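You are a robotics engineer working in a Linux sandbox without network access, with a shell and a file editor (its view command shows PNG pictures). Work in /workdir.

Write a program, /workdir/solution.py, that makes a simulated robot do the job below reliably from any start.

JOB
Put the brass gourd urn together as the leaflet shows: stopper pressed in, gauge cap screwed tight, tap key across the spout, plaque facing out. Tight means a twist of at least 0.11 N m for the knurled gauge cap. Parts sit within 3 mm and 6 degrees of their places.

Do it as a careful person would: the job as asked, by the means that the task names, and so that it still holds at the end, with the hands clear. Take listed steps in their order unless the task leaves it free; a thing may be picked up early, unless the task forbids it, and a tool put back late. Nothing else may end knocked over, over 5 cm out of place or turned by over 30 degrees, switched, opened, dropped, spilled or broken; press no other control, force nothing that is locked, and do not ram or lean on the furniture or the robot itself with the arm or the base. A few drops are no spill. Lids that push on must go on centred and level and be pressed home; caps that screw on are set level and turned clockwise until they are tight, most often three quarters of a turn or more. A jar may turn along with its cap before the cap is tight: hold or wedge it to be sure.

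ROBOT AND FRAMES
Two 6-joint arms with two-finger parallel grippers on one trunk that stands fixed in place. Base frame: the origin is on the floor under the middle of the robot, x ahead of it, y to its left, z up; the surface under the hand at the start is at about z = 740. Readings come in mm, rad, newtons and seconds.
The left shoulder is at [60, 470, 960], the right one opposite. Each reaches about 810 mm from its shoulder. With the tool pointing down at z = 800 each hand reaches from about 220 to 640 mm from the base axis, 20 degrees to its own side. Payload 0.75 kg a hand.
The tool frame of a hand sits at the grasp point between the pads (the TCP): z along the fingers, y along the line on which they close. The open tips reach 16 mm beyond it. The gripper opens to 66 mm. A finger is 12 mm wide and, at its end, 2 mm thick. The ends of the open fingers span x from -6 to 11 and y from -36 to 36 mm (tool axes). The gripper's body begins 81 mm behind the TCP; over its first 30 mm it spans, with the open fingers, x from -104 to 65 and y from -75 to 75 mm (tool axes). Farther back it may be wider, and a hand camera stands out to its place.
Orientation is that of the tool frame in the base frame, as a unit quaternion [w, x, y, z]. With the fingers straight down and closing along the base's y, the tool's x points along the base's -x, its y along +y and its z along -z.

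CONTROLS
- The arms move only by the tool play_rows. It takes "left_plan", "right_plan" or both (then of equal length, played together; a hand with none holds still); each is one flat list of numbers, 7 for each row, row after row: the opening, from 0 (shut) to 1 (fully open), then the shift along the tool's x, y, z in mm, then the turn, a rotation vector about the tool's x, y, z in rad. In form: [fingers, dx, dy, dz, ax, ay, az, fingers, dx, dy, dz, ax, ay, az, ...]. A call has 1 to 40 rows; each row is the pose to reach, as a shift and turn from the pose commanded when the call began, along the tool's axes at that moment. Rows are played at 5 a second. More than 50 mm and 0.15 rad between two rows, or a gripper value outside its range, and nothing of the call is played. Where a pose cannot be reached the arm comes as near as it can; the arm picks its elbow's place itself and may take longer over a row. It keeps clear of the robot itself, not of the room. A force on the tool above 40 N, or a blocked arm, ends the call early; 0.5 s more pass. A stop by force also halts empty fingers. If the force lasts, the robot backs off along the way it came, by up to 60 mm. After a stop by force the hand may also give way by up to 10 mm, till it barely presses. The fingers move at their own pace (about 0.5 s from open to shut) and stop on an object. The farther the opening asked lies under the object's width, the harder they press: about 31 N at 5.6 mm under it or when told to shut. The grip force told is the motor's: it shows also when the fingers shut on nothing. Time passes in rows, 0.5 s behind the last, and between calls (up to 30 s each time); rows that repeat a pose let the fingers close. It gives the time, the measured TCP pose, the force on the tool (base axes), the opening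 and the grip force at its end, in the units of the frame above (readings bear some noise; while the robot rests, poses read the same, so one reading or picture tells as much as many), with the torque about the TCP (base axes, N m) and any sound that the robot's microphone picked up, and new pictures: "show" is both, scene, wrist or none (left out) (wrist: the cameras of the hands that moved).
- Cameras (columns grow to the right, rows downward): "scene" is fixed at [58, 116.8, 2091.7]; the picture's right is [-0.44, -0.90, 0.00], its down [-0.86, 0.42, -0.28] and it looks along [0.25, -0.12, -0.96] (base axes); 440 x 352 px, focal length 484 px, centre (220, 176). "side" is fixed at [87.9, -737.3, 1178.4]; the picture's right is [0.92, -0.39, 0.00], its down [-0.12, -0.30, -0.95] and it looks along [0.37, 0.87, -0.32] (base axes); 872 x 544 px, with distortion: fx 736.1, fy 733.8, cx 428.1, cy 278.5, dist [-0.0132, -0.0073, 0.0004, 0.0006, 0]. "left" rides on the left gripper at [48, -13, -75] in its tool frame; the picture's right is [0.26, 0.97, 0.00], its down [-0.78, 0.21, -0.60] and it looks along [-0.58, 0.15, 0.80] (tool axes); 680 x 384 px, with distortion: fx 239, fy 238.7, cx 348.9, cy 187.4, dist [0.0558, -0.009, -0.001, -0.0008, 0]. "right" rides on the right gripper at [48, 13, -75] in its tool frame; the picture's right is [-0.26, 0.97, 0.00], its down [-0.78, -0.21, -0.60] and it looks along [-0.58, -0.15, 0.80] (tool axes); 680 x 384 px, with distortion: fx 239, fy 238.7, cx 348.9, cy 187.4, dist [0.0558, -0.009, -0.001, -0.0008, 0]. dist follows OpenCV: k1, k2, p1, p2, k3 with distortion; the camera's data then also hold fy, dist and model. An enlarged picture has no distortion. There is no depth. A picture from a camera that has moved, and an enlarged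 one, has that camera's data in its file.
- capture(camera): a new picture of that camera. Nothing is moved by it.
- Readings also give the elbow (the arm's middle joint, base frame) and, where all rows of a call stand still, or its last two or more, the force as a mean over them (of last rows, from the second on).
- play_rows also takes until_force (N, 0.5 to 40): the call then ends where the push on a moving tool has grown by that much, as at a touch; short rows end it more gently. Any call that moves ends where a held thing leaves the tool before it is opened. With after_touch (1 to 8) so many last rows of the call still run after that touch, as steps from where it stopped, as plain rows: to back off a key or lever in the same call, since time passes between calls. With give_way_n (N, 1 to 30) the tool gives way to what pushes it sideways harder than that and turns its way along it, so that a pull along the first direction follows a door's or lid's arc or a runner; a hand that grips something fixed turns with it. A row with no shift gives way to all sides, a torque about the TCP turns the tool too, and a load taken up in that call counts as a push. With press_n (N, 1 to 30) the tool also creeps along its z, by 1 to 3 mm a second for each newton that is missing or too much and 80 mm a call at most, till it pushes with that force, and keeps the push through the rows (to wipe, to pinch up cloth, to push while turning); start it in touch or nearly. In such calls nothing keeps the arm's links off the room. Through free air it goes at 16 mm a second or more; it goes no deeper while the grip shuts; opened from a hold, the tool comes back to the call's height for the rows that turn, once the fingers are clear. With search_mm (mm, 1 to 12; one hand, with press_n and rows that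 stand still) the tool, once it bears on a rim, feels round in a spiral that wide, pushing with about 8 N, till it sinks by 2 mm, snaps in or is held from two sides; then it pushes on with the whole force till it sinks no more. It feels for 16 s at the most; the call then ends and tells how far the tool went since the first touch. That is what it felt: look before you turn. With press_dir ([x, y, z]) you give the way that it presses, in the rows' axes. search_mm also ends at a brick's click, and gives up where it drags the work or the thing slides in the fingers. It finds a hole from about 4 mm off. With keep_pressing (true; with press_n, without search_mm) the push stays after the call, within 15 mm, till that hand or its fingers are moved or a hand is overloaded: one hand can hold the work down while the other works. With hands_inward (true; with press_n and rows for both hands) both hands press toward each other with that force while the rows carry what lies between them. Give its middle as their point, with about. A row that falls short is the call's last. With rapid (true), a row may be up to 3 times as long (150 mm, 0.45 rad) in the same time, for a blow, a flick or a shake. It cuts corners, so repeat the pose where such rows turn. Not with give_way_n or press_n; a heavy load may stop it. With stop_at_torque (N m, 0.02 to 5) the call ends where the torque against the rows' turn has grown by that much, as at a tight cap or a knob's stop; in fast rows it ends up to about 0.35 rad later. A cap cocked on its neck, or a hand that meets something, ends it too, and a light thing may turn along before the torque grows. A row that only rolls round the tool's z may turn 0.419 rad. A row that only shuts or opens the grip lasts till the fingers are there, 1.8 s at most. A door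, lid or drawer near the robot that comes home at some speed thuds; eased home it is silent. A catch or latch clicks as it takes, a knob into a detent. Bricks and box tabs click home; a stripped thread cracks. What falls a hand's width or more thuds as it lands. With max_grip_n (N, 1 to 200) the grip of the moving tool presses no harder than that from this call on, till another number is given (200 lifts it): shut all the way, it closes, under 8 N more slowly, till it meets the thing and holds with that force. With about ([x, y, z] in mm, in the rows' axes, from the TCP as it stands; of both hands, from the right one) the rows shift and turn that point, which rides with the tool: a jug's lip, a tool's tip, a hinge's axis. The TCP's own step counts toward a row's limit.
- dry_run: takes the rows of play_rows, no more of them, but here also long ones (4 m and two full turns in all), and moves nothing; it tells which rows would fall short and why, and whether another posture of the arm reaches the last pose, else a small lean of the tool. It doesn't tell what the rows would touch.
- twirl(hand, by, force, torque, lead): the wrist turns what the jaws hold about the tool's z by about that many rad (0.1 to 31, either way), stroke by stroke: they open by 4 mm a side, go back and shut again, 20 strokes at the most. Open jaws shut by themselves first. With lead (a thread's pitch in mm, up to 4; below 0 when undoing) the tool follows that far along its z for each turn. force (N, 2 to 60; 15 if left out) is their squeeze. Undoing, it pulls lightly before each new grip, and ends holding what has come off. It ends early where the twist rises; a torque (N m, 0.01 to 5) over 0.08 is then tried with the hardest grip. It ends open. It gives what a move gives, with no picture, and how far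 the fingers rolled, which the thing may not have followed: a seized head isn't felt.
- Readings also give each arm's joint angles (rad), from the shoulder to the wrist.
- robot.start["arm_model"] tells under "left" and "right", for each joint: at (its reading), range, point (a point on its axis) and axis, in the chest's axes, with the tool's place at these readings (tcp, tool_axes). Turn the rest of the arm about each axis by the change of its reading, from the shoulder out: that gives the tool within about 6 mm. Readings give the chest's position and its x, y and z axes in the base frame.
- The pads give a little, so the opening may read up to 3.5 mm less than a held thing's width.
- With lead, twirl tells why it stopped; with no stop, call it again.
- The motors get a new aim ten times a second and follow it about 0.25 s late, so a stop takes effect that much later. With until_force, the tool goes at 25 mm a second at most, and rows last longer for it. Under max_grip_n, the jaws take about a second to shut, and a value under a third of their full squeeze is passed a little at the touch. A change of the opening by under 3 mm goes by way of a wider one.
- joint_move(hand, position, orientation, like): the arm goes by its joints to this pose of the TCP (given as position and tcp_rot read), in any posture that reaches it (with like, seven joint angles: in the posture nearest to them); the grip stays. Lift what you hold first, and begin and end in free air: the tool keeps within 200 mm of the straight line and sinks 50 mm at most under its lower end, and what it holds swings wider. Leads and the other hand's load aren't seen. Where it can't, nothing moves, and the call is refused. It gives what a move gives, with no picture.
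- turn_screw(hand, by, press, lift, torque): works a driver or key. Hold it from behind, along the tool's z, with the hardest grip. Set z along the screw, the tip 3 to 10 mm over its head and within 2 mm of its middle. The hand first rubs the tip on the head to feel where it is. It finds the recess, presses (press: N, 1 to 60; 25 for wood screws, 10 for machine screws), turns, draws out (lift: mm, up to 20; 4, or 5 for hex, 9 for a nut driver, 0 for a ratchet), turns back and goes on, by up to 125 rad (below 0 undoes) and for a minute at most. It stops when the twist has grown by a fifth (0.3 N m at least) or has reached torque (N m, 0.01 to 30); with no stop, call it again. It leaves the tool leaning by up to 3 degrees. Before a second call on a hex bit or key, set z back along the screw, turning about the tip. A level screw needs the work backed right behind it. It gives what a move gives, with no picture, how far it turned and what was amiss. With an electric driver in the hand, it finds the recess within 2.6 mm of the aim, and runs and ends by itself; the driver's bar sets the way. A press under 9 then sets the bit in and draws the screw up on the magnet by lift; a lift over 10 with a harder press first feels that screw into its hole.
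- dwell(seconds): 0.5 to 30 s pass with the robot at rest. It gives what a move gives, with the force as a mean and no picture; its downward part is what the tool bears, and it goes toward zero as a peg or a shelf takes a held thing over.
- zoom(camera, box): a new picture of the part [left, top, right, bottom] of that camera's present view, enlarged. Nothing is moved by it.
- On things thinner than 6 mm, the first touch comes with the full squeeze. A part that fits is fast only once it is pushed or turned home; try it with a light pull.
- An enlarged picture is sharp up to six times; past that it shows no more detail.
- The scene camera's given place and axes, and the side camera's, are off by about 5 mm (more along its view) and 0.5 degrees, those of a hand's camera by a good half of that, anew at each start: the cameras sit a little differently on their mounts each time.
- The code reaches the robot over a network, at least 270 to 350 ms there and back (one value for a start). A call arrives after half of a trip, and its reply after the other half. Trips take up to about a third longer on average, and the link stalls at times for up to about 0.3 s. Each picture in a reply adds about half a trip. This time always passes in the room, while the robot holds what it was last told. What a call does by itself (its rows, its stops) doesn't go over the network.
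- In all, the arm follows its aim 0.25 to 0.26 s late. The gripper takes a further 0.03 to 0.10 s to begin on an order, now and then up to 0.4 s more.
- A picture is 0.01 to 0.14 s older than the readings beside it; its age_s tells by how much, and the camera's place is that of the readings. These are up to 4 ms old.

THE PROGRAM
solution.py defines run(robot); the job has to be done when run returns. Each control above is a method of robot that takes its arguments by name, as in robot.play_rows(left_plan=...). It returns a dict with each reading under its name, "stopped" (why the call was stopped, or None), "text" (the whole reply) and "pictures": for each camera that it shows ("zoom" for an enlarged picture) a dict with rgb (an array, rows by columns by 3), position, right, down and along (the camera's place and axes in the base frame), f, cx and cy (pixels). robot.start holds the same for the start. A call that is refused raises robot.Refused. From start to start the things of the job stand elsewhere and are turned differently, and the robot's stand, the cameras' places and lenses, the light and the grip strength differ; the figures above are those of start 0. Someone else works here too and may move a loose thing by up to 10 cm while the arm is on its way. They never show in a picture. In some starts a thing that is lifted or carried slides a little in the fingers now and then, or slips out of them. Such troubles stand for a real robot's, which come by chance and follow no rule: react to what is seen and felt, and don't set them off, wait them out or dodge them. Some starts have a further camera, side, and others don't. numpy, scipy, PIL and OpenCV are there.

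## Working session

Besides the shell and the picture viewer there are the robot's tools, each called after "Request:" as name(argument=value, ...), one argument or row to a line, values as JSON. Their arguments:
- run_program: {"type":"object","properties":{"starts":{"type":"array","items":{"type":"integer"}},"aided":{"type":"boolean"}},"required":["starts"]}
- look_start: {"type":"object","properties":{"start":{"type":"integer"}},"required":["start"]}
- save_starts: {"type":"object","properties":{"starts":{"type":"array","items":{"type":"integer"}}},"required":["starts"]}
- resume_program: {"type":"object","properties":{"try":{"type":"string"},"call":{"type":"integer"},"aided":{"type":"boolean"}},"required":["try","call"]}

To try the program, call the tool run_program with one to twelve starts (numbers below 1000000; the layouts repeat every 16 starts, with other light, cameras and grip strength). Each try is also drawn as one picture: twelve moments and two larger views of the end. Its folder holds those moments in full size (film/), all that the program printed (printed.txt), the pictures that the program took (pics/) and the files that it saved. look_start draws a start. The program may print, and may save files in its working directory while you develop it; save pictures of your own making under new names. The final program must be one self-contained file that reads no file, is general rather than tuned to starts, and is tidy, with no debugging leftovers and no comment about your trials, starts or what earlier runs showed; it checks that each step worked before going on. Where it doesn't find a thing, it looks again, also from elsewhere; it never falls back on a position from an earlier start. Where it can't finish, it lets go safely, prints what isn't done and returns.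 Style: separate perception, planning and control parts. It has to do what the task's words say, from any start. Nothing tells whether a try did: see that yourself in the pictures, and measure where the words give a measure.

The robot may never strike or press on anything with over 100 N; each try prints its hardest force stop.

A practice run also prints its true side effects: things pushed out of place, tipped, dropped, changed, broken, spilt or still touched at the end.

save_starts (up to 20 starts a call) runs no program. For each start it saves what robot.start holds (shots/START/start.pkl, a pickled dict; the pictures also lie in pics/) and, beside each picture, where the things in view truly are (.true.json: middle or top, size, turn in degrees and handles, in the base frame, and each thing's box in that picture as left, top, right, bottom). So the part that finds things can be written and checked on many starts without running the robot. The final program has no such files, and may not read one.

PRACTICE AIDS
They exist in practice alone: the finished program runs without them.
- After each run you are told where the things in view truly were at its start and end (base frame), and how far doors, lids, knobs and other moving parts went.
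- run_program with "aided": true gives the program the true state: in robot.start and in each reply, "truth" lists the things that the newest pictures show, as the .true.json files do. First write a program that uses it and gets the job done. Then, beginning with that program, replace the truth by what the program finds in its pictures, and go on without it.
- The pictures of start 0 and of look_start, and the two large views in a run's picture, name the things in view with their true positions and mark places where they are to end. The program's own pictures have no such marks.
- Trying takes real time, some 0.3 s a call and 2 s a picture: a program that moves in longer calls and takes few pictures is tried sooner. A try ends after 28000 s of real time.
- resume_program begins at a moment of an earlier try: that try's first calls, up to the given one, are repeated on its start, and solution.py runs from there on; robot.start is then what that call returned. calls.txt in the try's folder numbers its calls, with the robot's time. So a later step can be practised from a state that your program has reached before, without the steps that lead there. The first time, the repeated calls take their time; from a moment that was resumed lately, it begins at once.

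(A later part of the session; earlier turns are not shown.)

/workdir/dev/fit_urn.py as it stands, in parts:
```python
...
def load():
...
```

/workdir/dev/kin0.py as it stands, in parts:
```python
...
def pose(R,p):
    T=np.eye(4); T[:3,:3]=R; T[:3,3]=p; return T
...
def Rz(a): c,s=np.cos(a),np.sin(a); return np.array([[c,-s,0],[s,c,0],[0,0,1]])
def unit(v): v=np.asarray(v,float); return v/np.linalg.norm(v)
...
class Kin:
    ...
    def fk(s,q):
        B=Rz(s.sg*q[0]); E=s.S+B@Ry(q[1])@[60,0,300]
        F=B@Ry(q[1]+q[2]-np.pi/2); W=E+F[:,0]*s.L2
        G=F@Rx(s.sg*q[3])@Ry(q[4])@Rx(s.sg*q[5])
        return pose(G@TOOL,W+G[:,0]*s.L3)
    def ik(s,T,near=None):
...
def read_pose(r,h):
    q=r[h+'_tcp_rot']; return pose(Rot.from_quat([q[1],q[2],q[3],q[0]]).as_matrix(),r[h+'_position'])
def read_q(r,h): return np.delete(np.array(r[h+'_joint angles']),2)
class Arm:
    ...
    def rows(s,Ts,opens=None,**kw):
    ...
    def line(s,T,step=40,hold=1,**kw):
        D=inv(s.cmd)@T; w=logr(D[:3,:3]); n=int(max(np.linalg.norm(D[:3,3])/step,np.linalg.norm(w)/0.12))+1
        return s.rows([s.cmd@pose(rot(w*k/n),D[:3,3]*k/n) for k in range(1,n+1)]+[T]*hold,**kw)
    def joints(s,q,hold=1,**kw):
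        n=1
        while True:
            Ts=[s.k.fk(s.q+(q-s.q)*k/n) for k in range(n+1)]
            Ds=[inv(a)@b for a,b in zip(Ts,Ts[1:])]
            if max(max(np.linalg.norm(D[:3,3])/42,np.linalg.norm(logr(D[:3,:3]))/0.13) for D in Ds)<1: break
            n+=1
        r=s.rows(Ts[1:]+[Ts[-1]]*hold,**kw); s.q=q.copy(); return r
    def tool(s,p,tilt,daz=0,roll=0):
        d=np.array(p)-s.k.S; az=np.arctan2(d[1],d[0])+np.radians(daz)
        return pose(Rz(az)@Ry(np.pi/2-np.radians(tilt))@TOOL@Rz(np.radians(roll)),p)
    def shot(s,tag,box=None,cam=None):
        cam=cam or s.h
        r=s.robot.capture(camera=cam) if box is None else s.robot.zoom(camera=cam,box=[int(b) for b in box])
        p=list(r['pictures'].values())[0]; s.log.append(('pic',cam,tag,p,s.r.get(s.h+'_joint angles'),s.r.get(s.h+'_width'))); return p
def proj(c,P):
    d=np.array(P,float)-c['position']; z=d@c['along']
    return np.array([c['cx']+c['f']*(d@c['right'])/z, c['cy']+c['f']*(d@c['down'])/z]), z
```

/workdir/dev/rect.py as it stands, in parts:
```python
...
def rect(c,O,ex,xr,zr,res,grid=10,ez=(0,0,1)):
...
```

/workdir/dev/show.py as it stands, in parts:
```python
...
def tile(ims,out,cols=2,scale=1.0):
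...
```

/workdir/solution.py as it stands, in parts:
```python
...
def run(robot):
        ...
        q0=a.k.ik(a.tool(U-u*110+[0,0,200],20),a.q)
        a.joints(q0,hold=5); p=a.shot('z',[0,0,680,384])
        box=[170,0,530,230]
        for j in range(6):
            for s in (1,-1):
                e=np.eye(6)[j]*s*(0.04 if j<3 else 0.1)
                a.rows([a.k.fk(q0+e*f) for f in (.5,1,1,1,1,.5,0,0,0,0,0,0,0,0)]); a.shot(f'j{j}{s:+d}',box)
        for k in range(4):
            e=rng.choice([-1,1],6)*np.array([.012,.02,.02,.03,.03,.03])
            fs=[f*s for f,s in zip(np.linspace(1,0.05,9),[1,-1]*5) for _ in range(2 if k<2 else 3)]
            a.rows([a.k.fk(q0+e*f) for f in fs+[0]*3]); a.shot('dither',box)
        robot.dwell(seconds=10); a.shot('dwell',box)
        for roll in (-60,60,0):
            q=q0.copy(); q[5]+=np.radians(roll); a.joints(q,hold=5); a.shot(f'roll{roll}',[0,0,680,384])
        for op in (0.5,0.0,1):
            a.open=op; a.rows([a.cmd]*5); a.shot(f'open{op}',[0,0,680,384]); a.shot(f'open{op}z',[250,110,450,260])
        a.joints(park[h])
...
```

View /tmp/m.png

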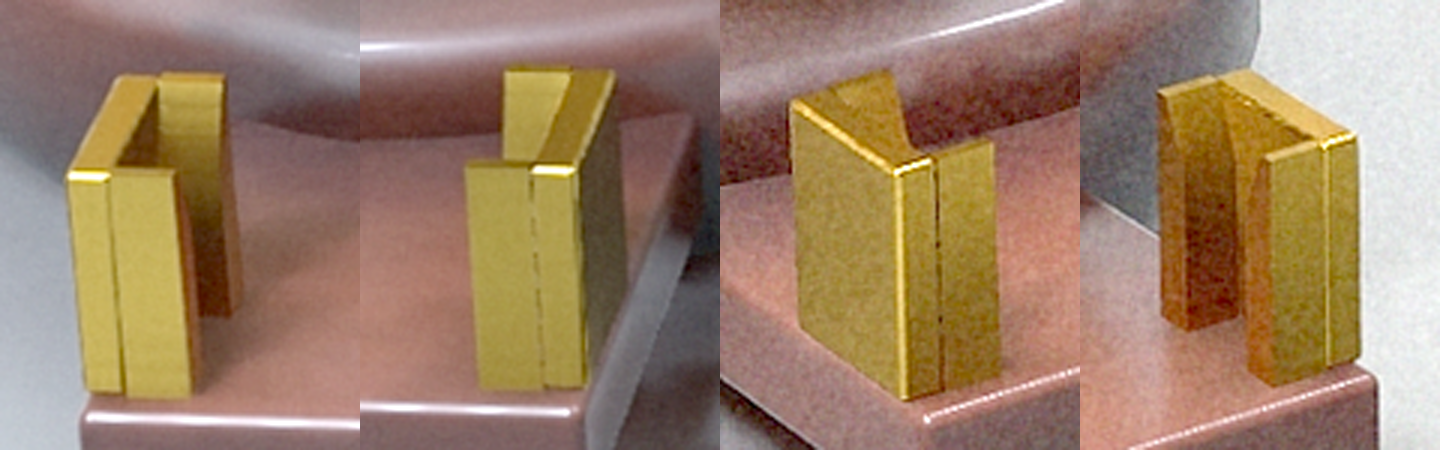

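```bash
cd /workdir; sed -i 's/np.array(\[.012,.02,.02,.03,.03,.03\])/np.array([.010,.014,.014,.02,.02,.02])/' solution.py
```

```text
(no output)
```

Request:
run_program(
  starts=[2],
  aided=true,
)

```text
start 2: the program ran to its end; ended at 256 s after 110 calls; force stops 0; side effects: none; picture: runs/008_start2/film.png
truly, at the start (base frame, mm): brass gourd urn middle [469.0, 20.0, 814.0], turned -63.0 degrees; riser stem middle [564.0, 232.0, 822.0], turned 3.0 degrees; herb basket middle [462.0, 226.0, 767.0], turned 177.0 degrees; spreader disc middle [351.0, 220.0, 748.0], turned 112.0 degrees; brass dome middle [446.0, -210.0, 792.0], turned 112.0 degrees; tap key middle [284.0, -125.0, 767.0], turned -90.0 degrees; sight tube middle [284.0, -225.0, 789.0], turned 90.0 degrees; red tea plaque middle [284.0, 60.0, 766.0], turned -90.0 degrees; brass stopper middle [277.0, -14.0, 759.0], turned -156.0 degrees; knurled gauge cap middle [350.0, -164.0, 758.0], turned -78.0 degrees; yellow packet middle [324.0, 305.0, 749.0], turned -86.0 degrees; green packet middle [409.0, 305.0, 749.0], turned -90.0 degrees; blue packet middle [494.0, 305.0, 749.0], turned -94.0 degrees; red gift box right front ear middle [339.0, 404.0, 741.0], turned to -0.0 degrees (shut 90.0, open 0.0); orange tin middle [579.0, 310.0, 749.0], turned -90.0 degrees; red gift box right side middle [434.0, 404.0, 741.0], turned to 0.0 degrees (shut 90.0, open 0.0)
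truly, at the end (base frame, mm): brass gourd urn middle [469.0, 20.0, 814.0], turned -63.0 degrees; riser stem middle [564.0, 232.0, 822.0], turned 3.0 degrees; herb basket middle [462.0, 226.0, 767.0], turned 177.0 degrees; spreader disc middle [351.0, 220.0, 748.0], turned 112.0 degrees; brass dome middle [446.0, -210.0, 792.0], turned 112.0 degrees; tap key middle [284.0, -125.0, 767.0], turned -90.0 degrees; sight tube middle [284.0, -225.0, 789.0], turned 90.0 degrees; red tea plaque middle [284.0, 60.0, 766.0], turned -90.0 degrees; brass stopper middle [277.0, -14.0, 759.0], turned -156.0 degrees; knurled gauge cap middle [350.0, -164.0, 758.0], turned -78.0 degrees; yellow packet middle [324.0, 305.0, 749.0], turned -86.0 degrees; red gift box right front ear middle [339.0, 404.0, 741.0], turned to -0.0 degrees (shut 90.0, open 0.0); green packet middle [409.0, 305.0, 749.0], turned -90.0 degrees; red gift box right side middle [434.0, 404.0, 741.0], turned to 0.0 degrees (shut 90.0, open 0.0); red gift box inner wall middle [285.0, 530.0, 741.0], turned to -0.0 degrees (shut 90.0, open 0.0); red gift box wall top middle [313.0, 530.0, 741.0], turned to -0.0 degrees (shut 90.0, open 0.0)
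truly, parts that move: red gift box right front ear turns from 90 (shut) to 0 (open) degrees: -0 at the start, -0 to -0 on the way, -0 at the end; red gift box right side turns from 90 (shut) to 0 (open) degrees: 0 at the start, 0 to 0 on the way, 0 at the end; red gift box inner wall turns from 90 (shut) to 0 (open) degrees: -0 at the start, -0 to -0 on the way, -0 at the end; red gift box wall top turns from 90 (shut) to 0 (open) degrees: -0 at the start, -0 to -0 on the way, -0 at the end
t: 5.3
left_position: [249.2, 330.7, 1098.0]
left_tcp_rot: [0.163, 0.309, 0.935, -0.055]
left_ft_force: [-1.0, -1.2, 1.4]
left_moment: [0.06, 0.03, 0.06]
left_width: 66.1
left_gripper_force: 0.1
left_
```

```bash
cd /workdir/dev; python3 f5.py
```

```text
l z       read-cmd [  1.6   7.4  36.4  -6.8 -12.7  13.6] true-read [  1. -36.  37.  37. -36.  50.] [-6.4 -2.   7.1] 0.78
l j0+1    read-cmd [ 8.4  9.7 28.4 -4.4 -8.9  3.5] true-read [ -2. -28.  21.  42. -21.  40.] [-4.7 -2.7  7.9] 0.8
l j0-1    read-cmd [-1.1 10.1 20.  -7.  -5.1  5.6] true-read [ -2. -27.  19.  42. -18.  40.] [-4.6 -2.7  8. ] 0.79
l j1+1    read-cmd [-1.4 31.9 15.7 -4.7  1.2  3.6] true-read [ -2. -28.  22.  42. -21.  40.] [-4.8 -2.8  7.9] 0.77
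l j1-1    read-cmd [-0.9  3.7 14.7 -6.6 -3.1  5.7] true-read [ -2. -27.  19.  41. -18.  41.] [-4.8 -2.8  8.2] 0.8
l j2+1    read-cmd [-0.7  8.  21.3 -0.9 -4.9  0.4] true-read [ -2. -27.  19.  42. -19.  40.] [-4.7 -2.7  8.1] 0.8
l j2-1    read-cmd [-0.4 14.1  7.3 -4.2 -7.4  5.2] true-read [ -2. -27.  20.  41. -19.  41.] [-4.8 -2.7  8.1] 0.81
l j3+1    read-cmd [ 0.1 14.2  8.3  2.5  1.8  1.9] true-read [ -2. -27.  19.  41. -18.  41.] [-4.6 -2.8  8.2] 0.81
l j3-1    read-cmd [ 0.2 14.9  7.6 -7.9  3.2  5.1] true-read [ -2. -27.  20.  42. -18.  40.] [-4.9 -2.6  8. ] 0.81
l j4+1    read-cmd [ 0.5 14.6  8.5 -1.1  9.1  5.3] true-read [ -3. -27.  19.  42. -18.  39.] [-4.6 -2.7  8. ] 0.79
l j4-1    read-cmd [ 0.4 14.  11.  -8.  -8.2  6.9] true-read [ -2. -26.  18.  41. -17.  41.] [-4.6 -2.8  8.2] 0.81
l j5+1    read-cmd [ 0.4 14.6  9.6 -2.7  5.4  9.9] true-read [ -2. -27.  19.  42. -18.  40.] [-4.6 -2.8  8.1] 0.81
l j5-1    read-cmd [ 0.4 14.4 11.1 -0.9  1.3 -1.2] true-read [ -3. -26.  17.  42. -17.  39.] [-4.4 -2.9  8.2] 0.8
l dither  read-cmd [-5.2 21.2  5.4 -1.4  7.6 -3.2] true-read [ -2. -28.  20.  42. -18.  40.] [-4.7 -2.7  8.2] 0.8
l dither  read-cmd [-3.8 18.5 10.6 -2.9  4.  -3.1] true-read [ -2. -27.  20.  41. -19.  40.] [-4.7 -2.7  8. ] 0.78
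l dither  read-cmd [ 3.1 22.1  8.6 -4.   2.6  7. ] true-read [ -3. -27.  19.  42. -18.  38.] [-4.4 -2.7  8. ] 0.79
l dither  read-cmd [-4.7 21.1 11.7  1.6  1.5 -4. ] true-read [ -2. -27.  19.  41. -19.  40.] [-4.6 -2.8  8. ] 0.79
l dwell   read-cmd [-4.  20.8  9.   0.6  2.7 -3.3] true-read [ -2. -28.  21.  42. -20.  39.] [-4.8 -2.6  7.9] 0.79
l roll-60 read-cmd [-2.  20.   9.4 -1.8  3.4  9.1] true-read [ -3. -37.  39.  40. -28.  43.] [-6.9  0.4  6.6] 0.85
l roll60  read-cmd [-2.1 19.  10.5  0.5 -4.2 -9.5] true-read [ -5. -29.  21.  37. -27.  40.] [-2.5 -2.1  8.8] 0.84
l roll0   read-cmd [-2.1 18.7 10.9 -5.  -2.7  6.2] true-read [ -1. -34.  32.  40. -31.  45.] [-5.9 -2.1  7.6] 0.82
r z       read-cmd [-2.8 19.8  3.3  3.5  6.  -2.4] true-read [ 20. -15.  23. -47. -27.  27.] [-2.6  1.6  2. ] 0.81
r j0+1    read-cmd [ 2.4 20.6  1.6  1.   8.4 -2.1] true-read [ 18. -12.  19. -43. -23.  23.] [-2.4  1.9  1.7] 0.78
r j0-1    read-cmd [-1.7 20.2  7.8 -0.5  5.9  0.1] true-read [ 18. -12.  19. -43. -24.  21.] [-2.   1.7  1.6] 0.77
r j1+1    read-cmd [-1.3 33.5 13.3 -2.6  2.1  0.6] true-read [ 17. -10.  16. -42. -21.  21.] [-1.9  1.9  1.5] 0.76
r j1-1    read-cmd [-1.1  5.4 11.9  0.8  4.6  0.2] true-read [ 18. -12.  20. -43. -25.  22.] [-2.1  1.7  1.6] 0.79
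r j2+1    read-cmd [-1.   8.3 18.3 -0.3 -1.7  0.2] true-read [ 18. -11.  18. -43. -23.  22.] [-2.   1.8  1.6] 0.79
r j2-1    read-cmd [-0.8  9.6 16.9 -4.8 -8.   0.9] true-read [ 18. -12.  20. -43. -24.  22.] [-2.3  1.7  1.7] 0.79
r j3+1    read-cmd [-1.   9.9 16.4  1.3  0.9 -0.4] true-read [ 18. -11.  17. -44. -22.  23.] [-2.3  2.   1.7] 0.78
r j3-1    read-cmd [-0.2 12.1 13.2 -8.9  4.2  2.4] true-read [ 18. -11.  18. -43. -24.  22.] [-2.   2.   1.6] 0.78
r j4+1    read-cmd [ 0.5 13.5  7.7 -4.4 13.   2.9] true-read [ 18. -12.  18. -43. -23.  22.] [-1.9  1.7  1.9] 0.78
r j4-1    read-cmd [-0.  13.7 11.1 -4.1 -8.6  2. ] true-read [ 18. -11.  17. -43. -23.  22.] [-2.1  2.   1.7] 0.78
r j5+1    read-cmd [ 0.3 14.9  9.8  1.5  0.9 -1.9] true-read [ 18. -12.  19. -43. -23.  22.] [-2.1  1.7  1.7] 0.79
r j5-1    read-cmd [  0.2  15.5   7.7   1.5   7.3 -13. ] true-read [ 17. -12.  19. -43. -24.  21.] [-2.   1.6  1.5] 0.78
r dither  read-cmd [ 3.4 20.3  9.4 -0.7  3.3  4.5] true-read [ 18. -12.  20. -43. -26.  22.] [-2.3  1.8  1.4] 0.78
r dither  read-cmd [ 2.7 19.9  6.5 -6.3  8.3  3.2] true-read [ 18. -12.  18. -43. -23.  22.] [-2.   1.7  1.7] 0.78
r dither  read-cmd [-6.1 18.5 10.7  3.2  4.1 -8.4] true-read [ 18. -12.  19. -43. -24.  22.] [-2.1  1.6  1.5] 0.76
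r dither  read-cmd [ 0.9 19.4 12.7 -1.7 -3.5 -3. ] true-read [ 18. -12.  18. -43. -22.  22.] [-2.2  1.9  1.9] 0.78
r dwell   read-cmd [ 1.1 17.5 16.4 -2.2 -4.4 -2.8] true-read [ 18. -12.  18. -43. -23.  22.] [-2.1  1.9  1.8] 0.78
r roll-60 read-cmd [ 3.2 16.  17.3 -2.   3.3  8.5] true-read [ 14.  -3.   1. -40. -11.  14.] [0.2 2.3 2.2] 0.81
r roll60  read-cmd [ -0.8  15.3  11.8   2.7  -2.4 -12.1] true-read [ 26. -13.  20. -53. -24.  35.] [-4.5  3.4  1.9] 0.84
r roll0   read-cmd [ 1.3 16.7  9.2 -2.6  9.2  3. ] true-read [ 19. -14.  23. -47. -27.  26.] [-2.5  1.6  1.6] 0.82
[33.1, 33.1, 0.0, 0.0, 66.1, 66.1, 33.1, 33.1, 0.0, 0.0, 66.1, 66.1]
```

View /tmp/m.png

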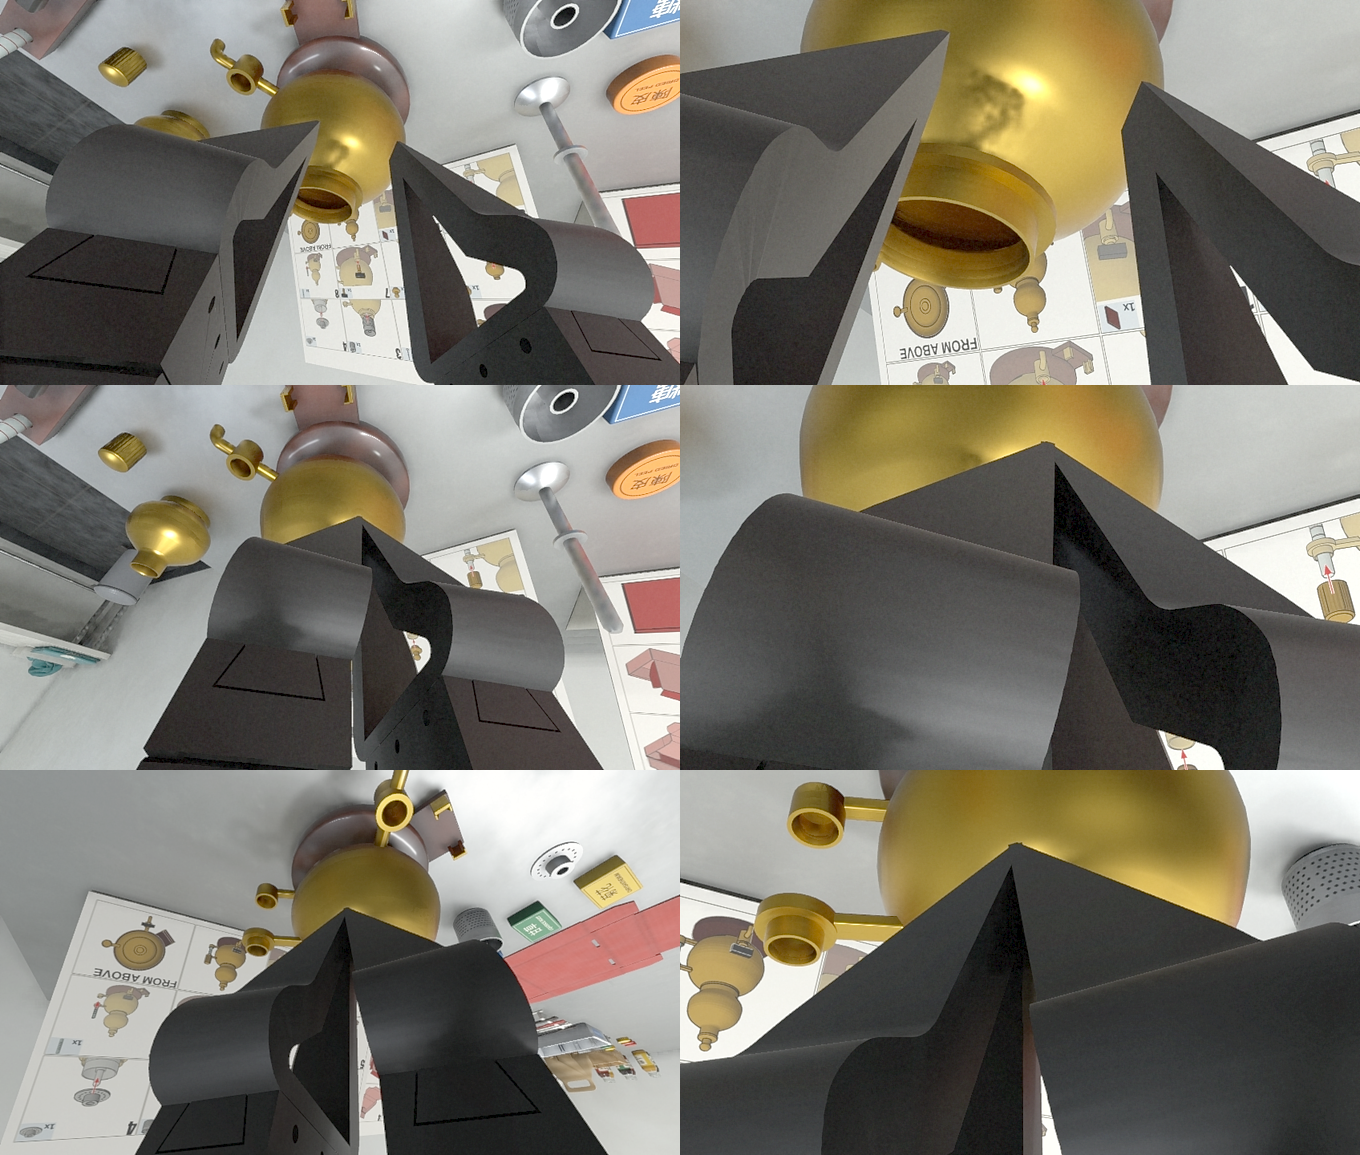

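```bash
cd /workdir; cat > solution.py <<'EOF'
import sys; sys.path.insert(0,'/workdir/dev')
from kin0 import *
def run(robot):
    log=[]; A={h:Arm(robot,h,log) for h in ('left','right')}
    park={h:A[h].k.ik(A[h].tool([250,-330*A[h].k.sg,1100],20)) for h in A}
    for h in A:
        a=A[h]; t=a.cmd.copy(); t[2,3]=max(t[2,3],1060); a.line(t); a.joints(park[h])
        r=robot.joint_move(hand=h,position=list(a.cmd[:3,3]),orientation=list(np.roll(Rot.from_matrix(a.cmd[:3,:3]).as_quat(),1)))
    a=A['right']; q0=a.k.ik(a.tool([450,-30,960],35),a.q); a.joints(q0,hold=0)
    for i in range(12):
        r=robot.dwell(seconds=0.5); log.append(('move','right',a.cmd.copy(),r))
    for i in range(12): a.rows([a.cmd])
    for j in range(6):
        st=(0.001,0.002,0.002,0.002,0.002,0.002)[j]
        for k in list(range(1,16))+list(range(14,-16,-1))+list(range(-14,1)):
            a.rows([a.k.fk(q0+np.eye(6)[j]*st*k)])
    pickle.dump(log,open('log.pkl','wb'))
EOF
```

```text
(no output)
```

Request:
run_program(
  starts=[12],
)

```text
start 12: the program ran to its end; ended at 418 s after 391 calls; force stops 0; side effects: none; picture: runs/009_start12/film.png
truly, at the start (base frame, mm): brass gourd urn middle [487.0, 113.0, 814.0], turned -87.0 degrees; riser stem middle [547.0, 314.0, 822.0], turned -135.0 degrees; herb basket middle [322.0, 83.0, 767.0], turned -102.0 degrees; spreader disc middle [457.0, 287.0, 748.0], turned 33.0 degrees; brass dome middle [590.0, -100.0, 792.0], turned 85.0 degrees; tap key middle [334.0, -25.0, 767.0], turned -90.0 degrees; sight tube middle [334.0, -125.0, 789.0], turned 90.0 degrees; red tea plaque middle [334.0, 160.0, 766.0], turned -90.0 degrees; brass stopper middle [451.0, -105.0, 759.0], turned -2.0 degrees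; knurled gauge cap middle [402.0, -42.0, 758.0], turned -4.0 degrees
truly, at the end (base frame, mm): brass gourd urn middle [487.0, 113.0, 814.0], turned -87.0 degrees; riser stem middle [547.0, 314.0, 822.0], turned -135.0 degrees; herb basket middle [322.0, 83.0, 767.0], turned -102.0 degrees; spreader disc middle [457.0, 287.0, 748.0], turned 33.0 degrees; brass dome middle [590.0, -100.0, 792.0], turned 85.0 degrees; tap key middle [334.0, -25.0, 767.0], turned -90.0 degrees; sight tube middle [334.0, -125.0, 789.0], turned 90.0 degrees; red tea plaque middle [334.0, 160.0, 766.0], turned -90.0 degrees; brass stopper middle [451.0, -105.0, 759.0], turned -2.0 degrees; knurled gauge cap middle [402.0, -42.0, 758.0], turned -4.0 degrees; yellow packet middle [374.0, 405.0, 749.0], turned -86.0 degrees; gourd urn leaflet middle [808.0, 74.0, 873.0], turned -79.0 degrees; green packet middle [459.0, 405.0, 749.0], turned -90.0 degrees; red gift box right front ear middle [389.0, 504.0, 741.0], turned to -0.0 degrees (shut 90.0, open 0.0)
truly, parts that move: red gift box right front ear turns from 90 (shut) to 0 (open) degrees: -0 at the start, -0 to -0 on the way, -0 at the end
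```

```bash
cd /workdir/dev; python3 -c "import matplotlib" ; cat > plot.py <<'EOF'
import numpy as np,cv2
def plot(series,w=1400,h=170,label='',grid=None):
    im=np.full((h,w,3),255,np.uint8); al=np.concatenate([np.asarray(s,float) for s in series]); lo,hi=np.nanmin(al),np.nanmax(al); hi=max(hi,lo+1e-6)
    Y=lambda v:int(h-8-(v-lo)/(hi-lo)*(h-16))
    g=grid or 10**np.floor(np.log10(hi-lo))
    for v in np.arange(np.ceil(lo/g)*g,hi+1e-9,g): cv2.line(im,(0,Y(v)),(w,Y(v)),(220,220,220)); cv2.putText(im,f'{v:.4g}',(0,Y(v)),0,.35,(0,0,0))
    for s,c in zip(series,[(0,0,255),(255,0,0),(0,160,0),(200,0,200),(0,0,0),(255,140,0)]):
        P=np.array([(30+i*(w-40)/max(1,len(s)-1),Y(v)) for i,v in enumerate(s)],np.int32); cv2.polylines(im,[P],False,c,1,cv2.LINE_AA)
    cv2.putText(im,label,(60,12),0,.45,(0,0,0)); cv2.line(im,(0,h-1),(w,h-1),(0,0,0)); return im
EOF
python3 - <<'EOF'
from kin0 import *; from plot import *; from show import *; import glob
log=pickle.load(open(sorted(glob.glob('../runs/*_start12/log.pkl'))[-1],'rb'))[4:]
k=Kin('right'); C=np.array([k.ik(l[2]) for l in log]); M=np.array([k.ik(read_pose(l[3],'right')) for l in log]); Q=np.array([read_q(l[3],'right') for l in log])
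tile([plot([(C[:,j]-C[0,j])*1e3,(M[:,j]-C[0,j])*1e3,(Q[:,j]-C[0,j])*1e3],label=f'joint {j}',grid=10) for j in range(6)],'/tmp/m.png',1)
EOF
```

```text
Traceback (most recent call last):
  File "<string>", line 1, in <module>
    import matplotlib
ModuleNotFoundError: No module named 'matplotlib'
```

View /tmp/m.png

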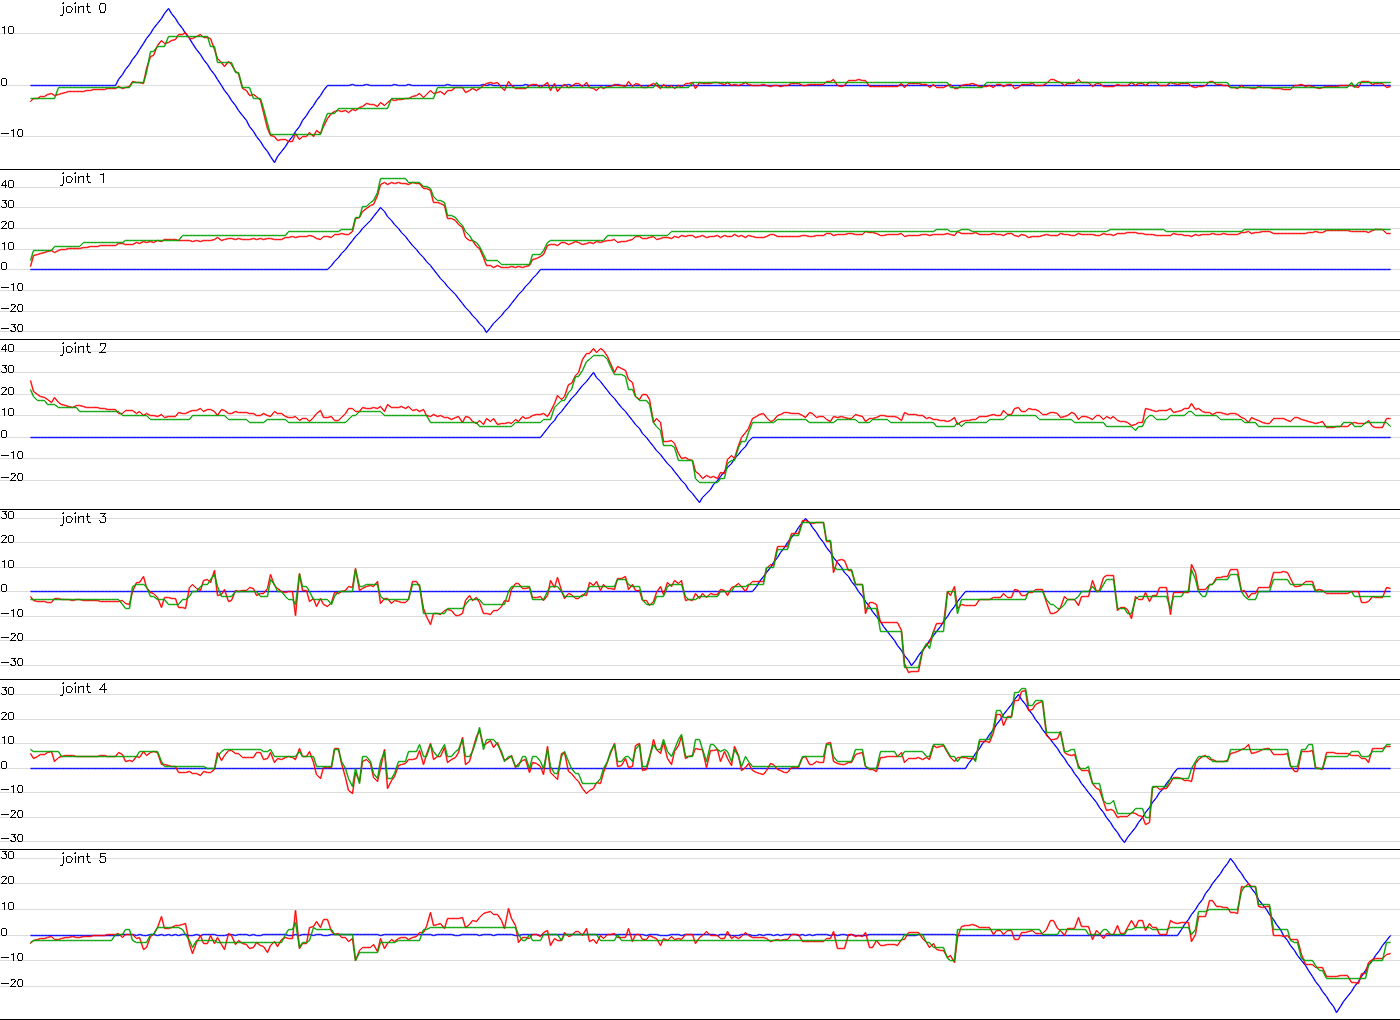

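```bash
cd /workdir/dev; python3 - <<'EOF'
from kin0 import *; from plot import *; from show import *; import glob
log=pickle.load(open(sorted(glob.glob('../runs/*_start12/log.pkl'))[-1],'rb'))[4:]
k=Kin('right'); u=unit((log[0][2][:3,3]-k.S)*[1,1,0]); B=np.array([u,[-u[1],u[0],0],[0,0,1]])
C=np.array([B@l[2][:3,3] for l in log]); M=np.array([B@l[3]['right_position'] for l in log]); F=np.array([B@l[3]['right_ft_force'] for l in log]); Mo=np.array([B@l[3]['right_moment'] for l in log])
tile([plot([np.clip(C[:,j]-C[0,j],-6,6),np.clip(M[:,j]-C[0,j],-18,8)],label='radial tang z'.split()[j],grid=2) for j in range(3)]+[plot(list(F.T),label='F',grid=5),plot(list(Mo.T),label='M')],'/tmp/m.png',1)
EOF
```

```text
(no output)
```

View /tmp/m.png

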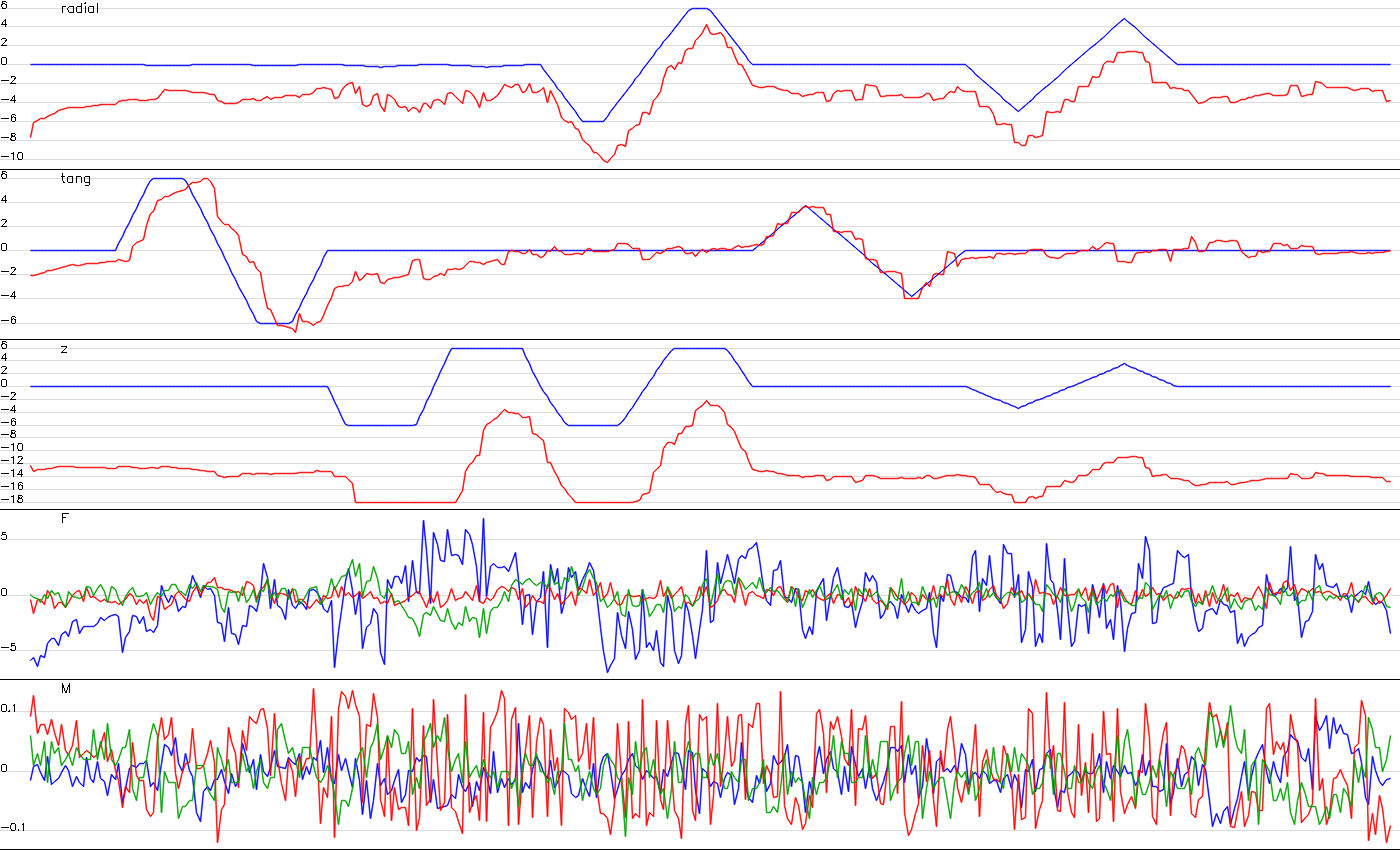

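```bash
cd /workdir
cat > solution.py <<'EOF'
import sys; sys.path.insert(0,'/workdir/dev')
from kin0 import *
def run(robot):
    log=[]; A={h:Arm(robot,h,log) for h in ('left','right')}
    T={t['name'].split()[-1]:t for t in robot.start['truth']}
    U=np.array(T['urn']['centre']); U[2]=740; U=U-Rz(np.radians(T['urn']['yaw']))@[6.5,-28.5,0]
    park={h:A[h].k.ik(A[h].tool([230,-400*A[h].k.sg,1130],20)) for h in A}
    for h in A:
        a=A[h]; t=a.cmd.copy(); t[2,3]=max(t[2,3],1060); a.line(t); a.joints(park[h])
    def zs(a,tag,cam,P,size):
        c=robot.start['pictures'][cam]; uv,z=proj(c,P); hh=size*c['f']/z/2; H,W=c['rgb'].shape[:2]; w=hh*W/H
        a.shot(tag,[max(0,uv[0]-w),max(0,uv[1]-hh),min(W,uv[0]+w),min(H,uv[1]+hh)],cam=cam)
    a=A['right']
    zs(a,'inside','scene',U+[0,0,100],120); zs(a,'top','scene',U+[0,0,60],280)
    c=robot.start['pictures']['side']; P=np.array([430,-200,985.]); d=P-c['position']; az=np.arctan2(d[1],d[0])
    for k in (0,90,180):
        R=Rz(az-np.radians(k))@np.diag([-1,1,-1]); q=a.k.ik(pose(R,P),a.q)
        if q is None: print('no',k); continue
        a.joints(q,hold=5); zs(a,f'grip{k}','side',P+[0,0,90],260); zs(a,f'tip{k}','side',P+[0,0,30],110)
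    a.joints(park['right'])
    a=A['left']; u=unit((U-a.k.S)*[1,1,0])
    q=a.k.ik(a.tool(U+u*15+[0,0,200],42,0,170),a.q); a.joints(q,hold=5); a.shot('in',[0,0,680,384]); a.shot('inz',[260,120,440,260])
    a.joints(park['left'])
    pickle.dump((log,T),open('log.pkl','wb'))
EOF
```

```text
(no output)
```

Request:
run_program(
  starts=[12],
  aided=true,
)

```text
start 12: the program ran to its end; ended at 44 s after 20 calls; force stops 0; side effects: none; picture: runs/010_start12/film.png
truly, at the start (base frame, mm): brass gourd urn middle [487.0, 113.0, 814.0], turned -87.0 degrees; riser stem middle [547.0, 314.0, 822.0], turned -135.0 degrees; herb basket middle [322.0, 83.0, 767.0], turned -102.0 degrees; spreader disc middle [457.0, 287.0, 748.0], turned 33.0 degrees; brass dome middle [590.0, -100.0, 792.0], turned 85.0 degrees; tap key middle [334.0, -25.0, 767.0], turned -90.0 degrees; sight tube middle [334.0, -125.0, 789.0], turned 90.0 degrees; red tea plaque middle [334.0, 160.0, 766.0], turned -90.0 degrees; brass stopper middle [451.0, -105.0, 759.0], turned -2.0 degrees; knurled gauge cap middle [402.0, -42.0, 758.0], turned -4.0 degrees
truly, at the end (base frame, mm): brass gourd urn middle [487.0, 113.0, 814.0], turned -87.0 degrees; riser stem middle [547.0, 314.0, 822.0], turned -135.0 degrees; herb basket middle [322.0, 83.0, 767.0], turned -102.0 degrees; spreader disc middle [457.0, 287.0, 748.0], turned 33.0 degrees; brass dome middle [590.0, -100.0, 792.0], turned 85.0 degrees; tap key middle [334.0, -25.0, 767.0], turned -90.0 degrees; sight tube middle [334.0, -125.0, 789.0], turned 90.0 degrees; red tea plaque middle [334.0, 160.0, 766.0], turned -90.0 degrees; brass stopper middle [451.0, -105.0, 759.0], turned -2.0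 degrees; knurled gauge cap middle [402.0, -42.0, 758.0], turned -4.0 degrees; yellow packet middle [374.0, 405.0, 749.0], turned -86.0 degrees; red gift box right front ear middle [389.0, 504.0, 741.0], turned to -0.0 degrees (shut 90.0, open 0.0); green packet middle [459.0, 405.0, 749.0], turned -90.0 degrees
truly, parts that move: red gift box right front ear turns from 90 (shut) to 0 (open) degrees: -0 at the start, -0 to -0 on the way, -0 at the end; red gift box right side turns from 90 (shut) to 0 (open) degrees: 0 at the start, 0 to 0 on the way, 0 at the end
```

```bash
cd /workdir/dev; python3 - <<'EOF'
from kin0 import *; from rect import *; import glob
log,T=pickle.load(open(sorted(glob.glob('../runs/*_start12/log.pkl'))[-1],'rb'))
ims=[];o=[]
for l in log:
    if l[0]=='move': last=l; continue
    if l[2][:4]=='grip' or l[2][:3]=='tip':
        M=read_pose(last[3],'right'); ex=M[:3,0] if l[2].endswith('90') else M[:3,1]
        if l[2].endswith('180'): continue
        ims.append(rect(l[3],M[:3,3],ex,(-120,120),(-30,210),0.36,10,-M[:3,2]) if l[2][0]=='g' else rect(l[3],M[:3,3],ex,(-75,75),(-30,90),0.225,10,-M[:3,2]))
    else: o.append(gam(l[3]['rgb'],0.45))
tile([ims[0],ims[2],ims[1],ims[3]],'/tmp/m.png',2); tile(o,'/tmp/m2.png',2,0.9)
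EOF
```

```text
(no output)
```

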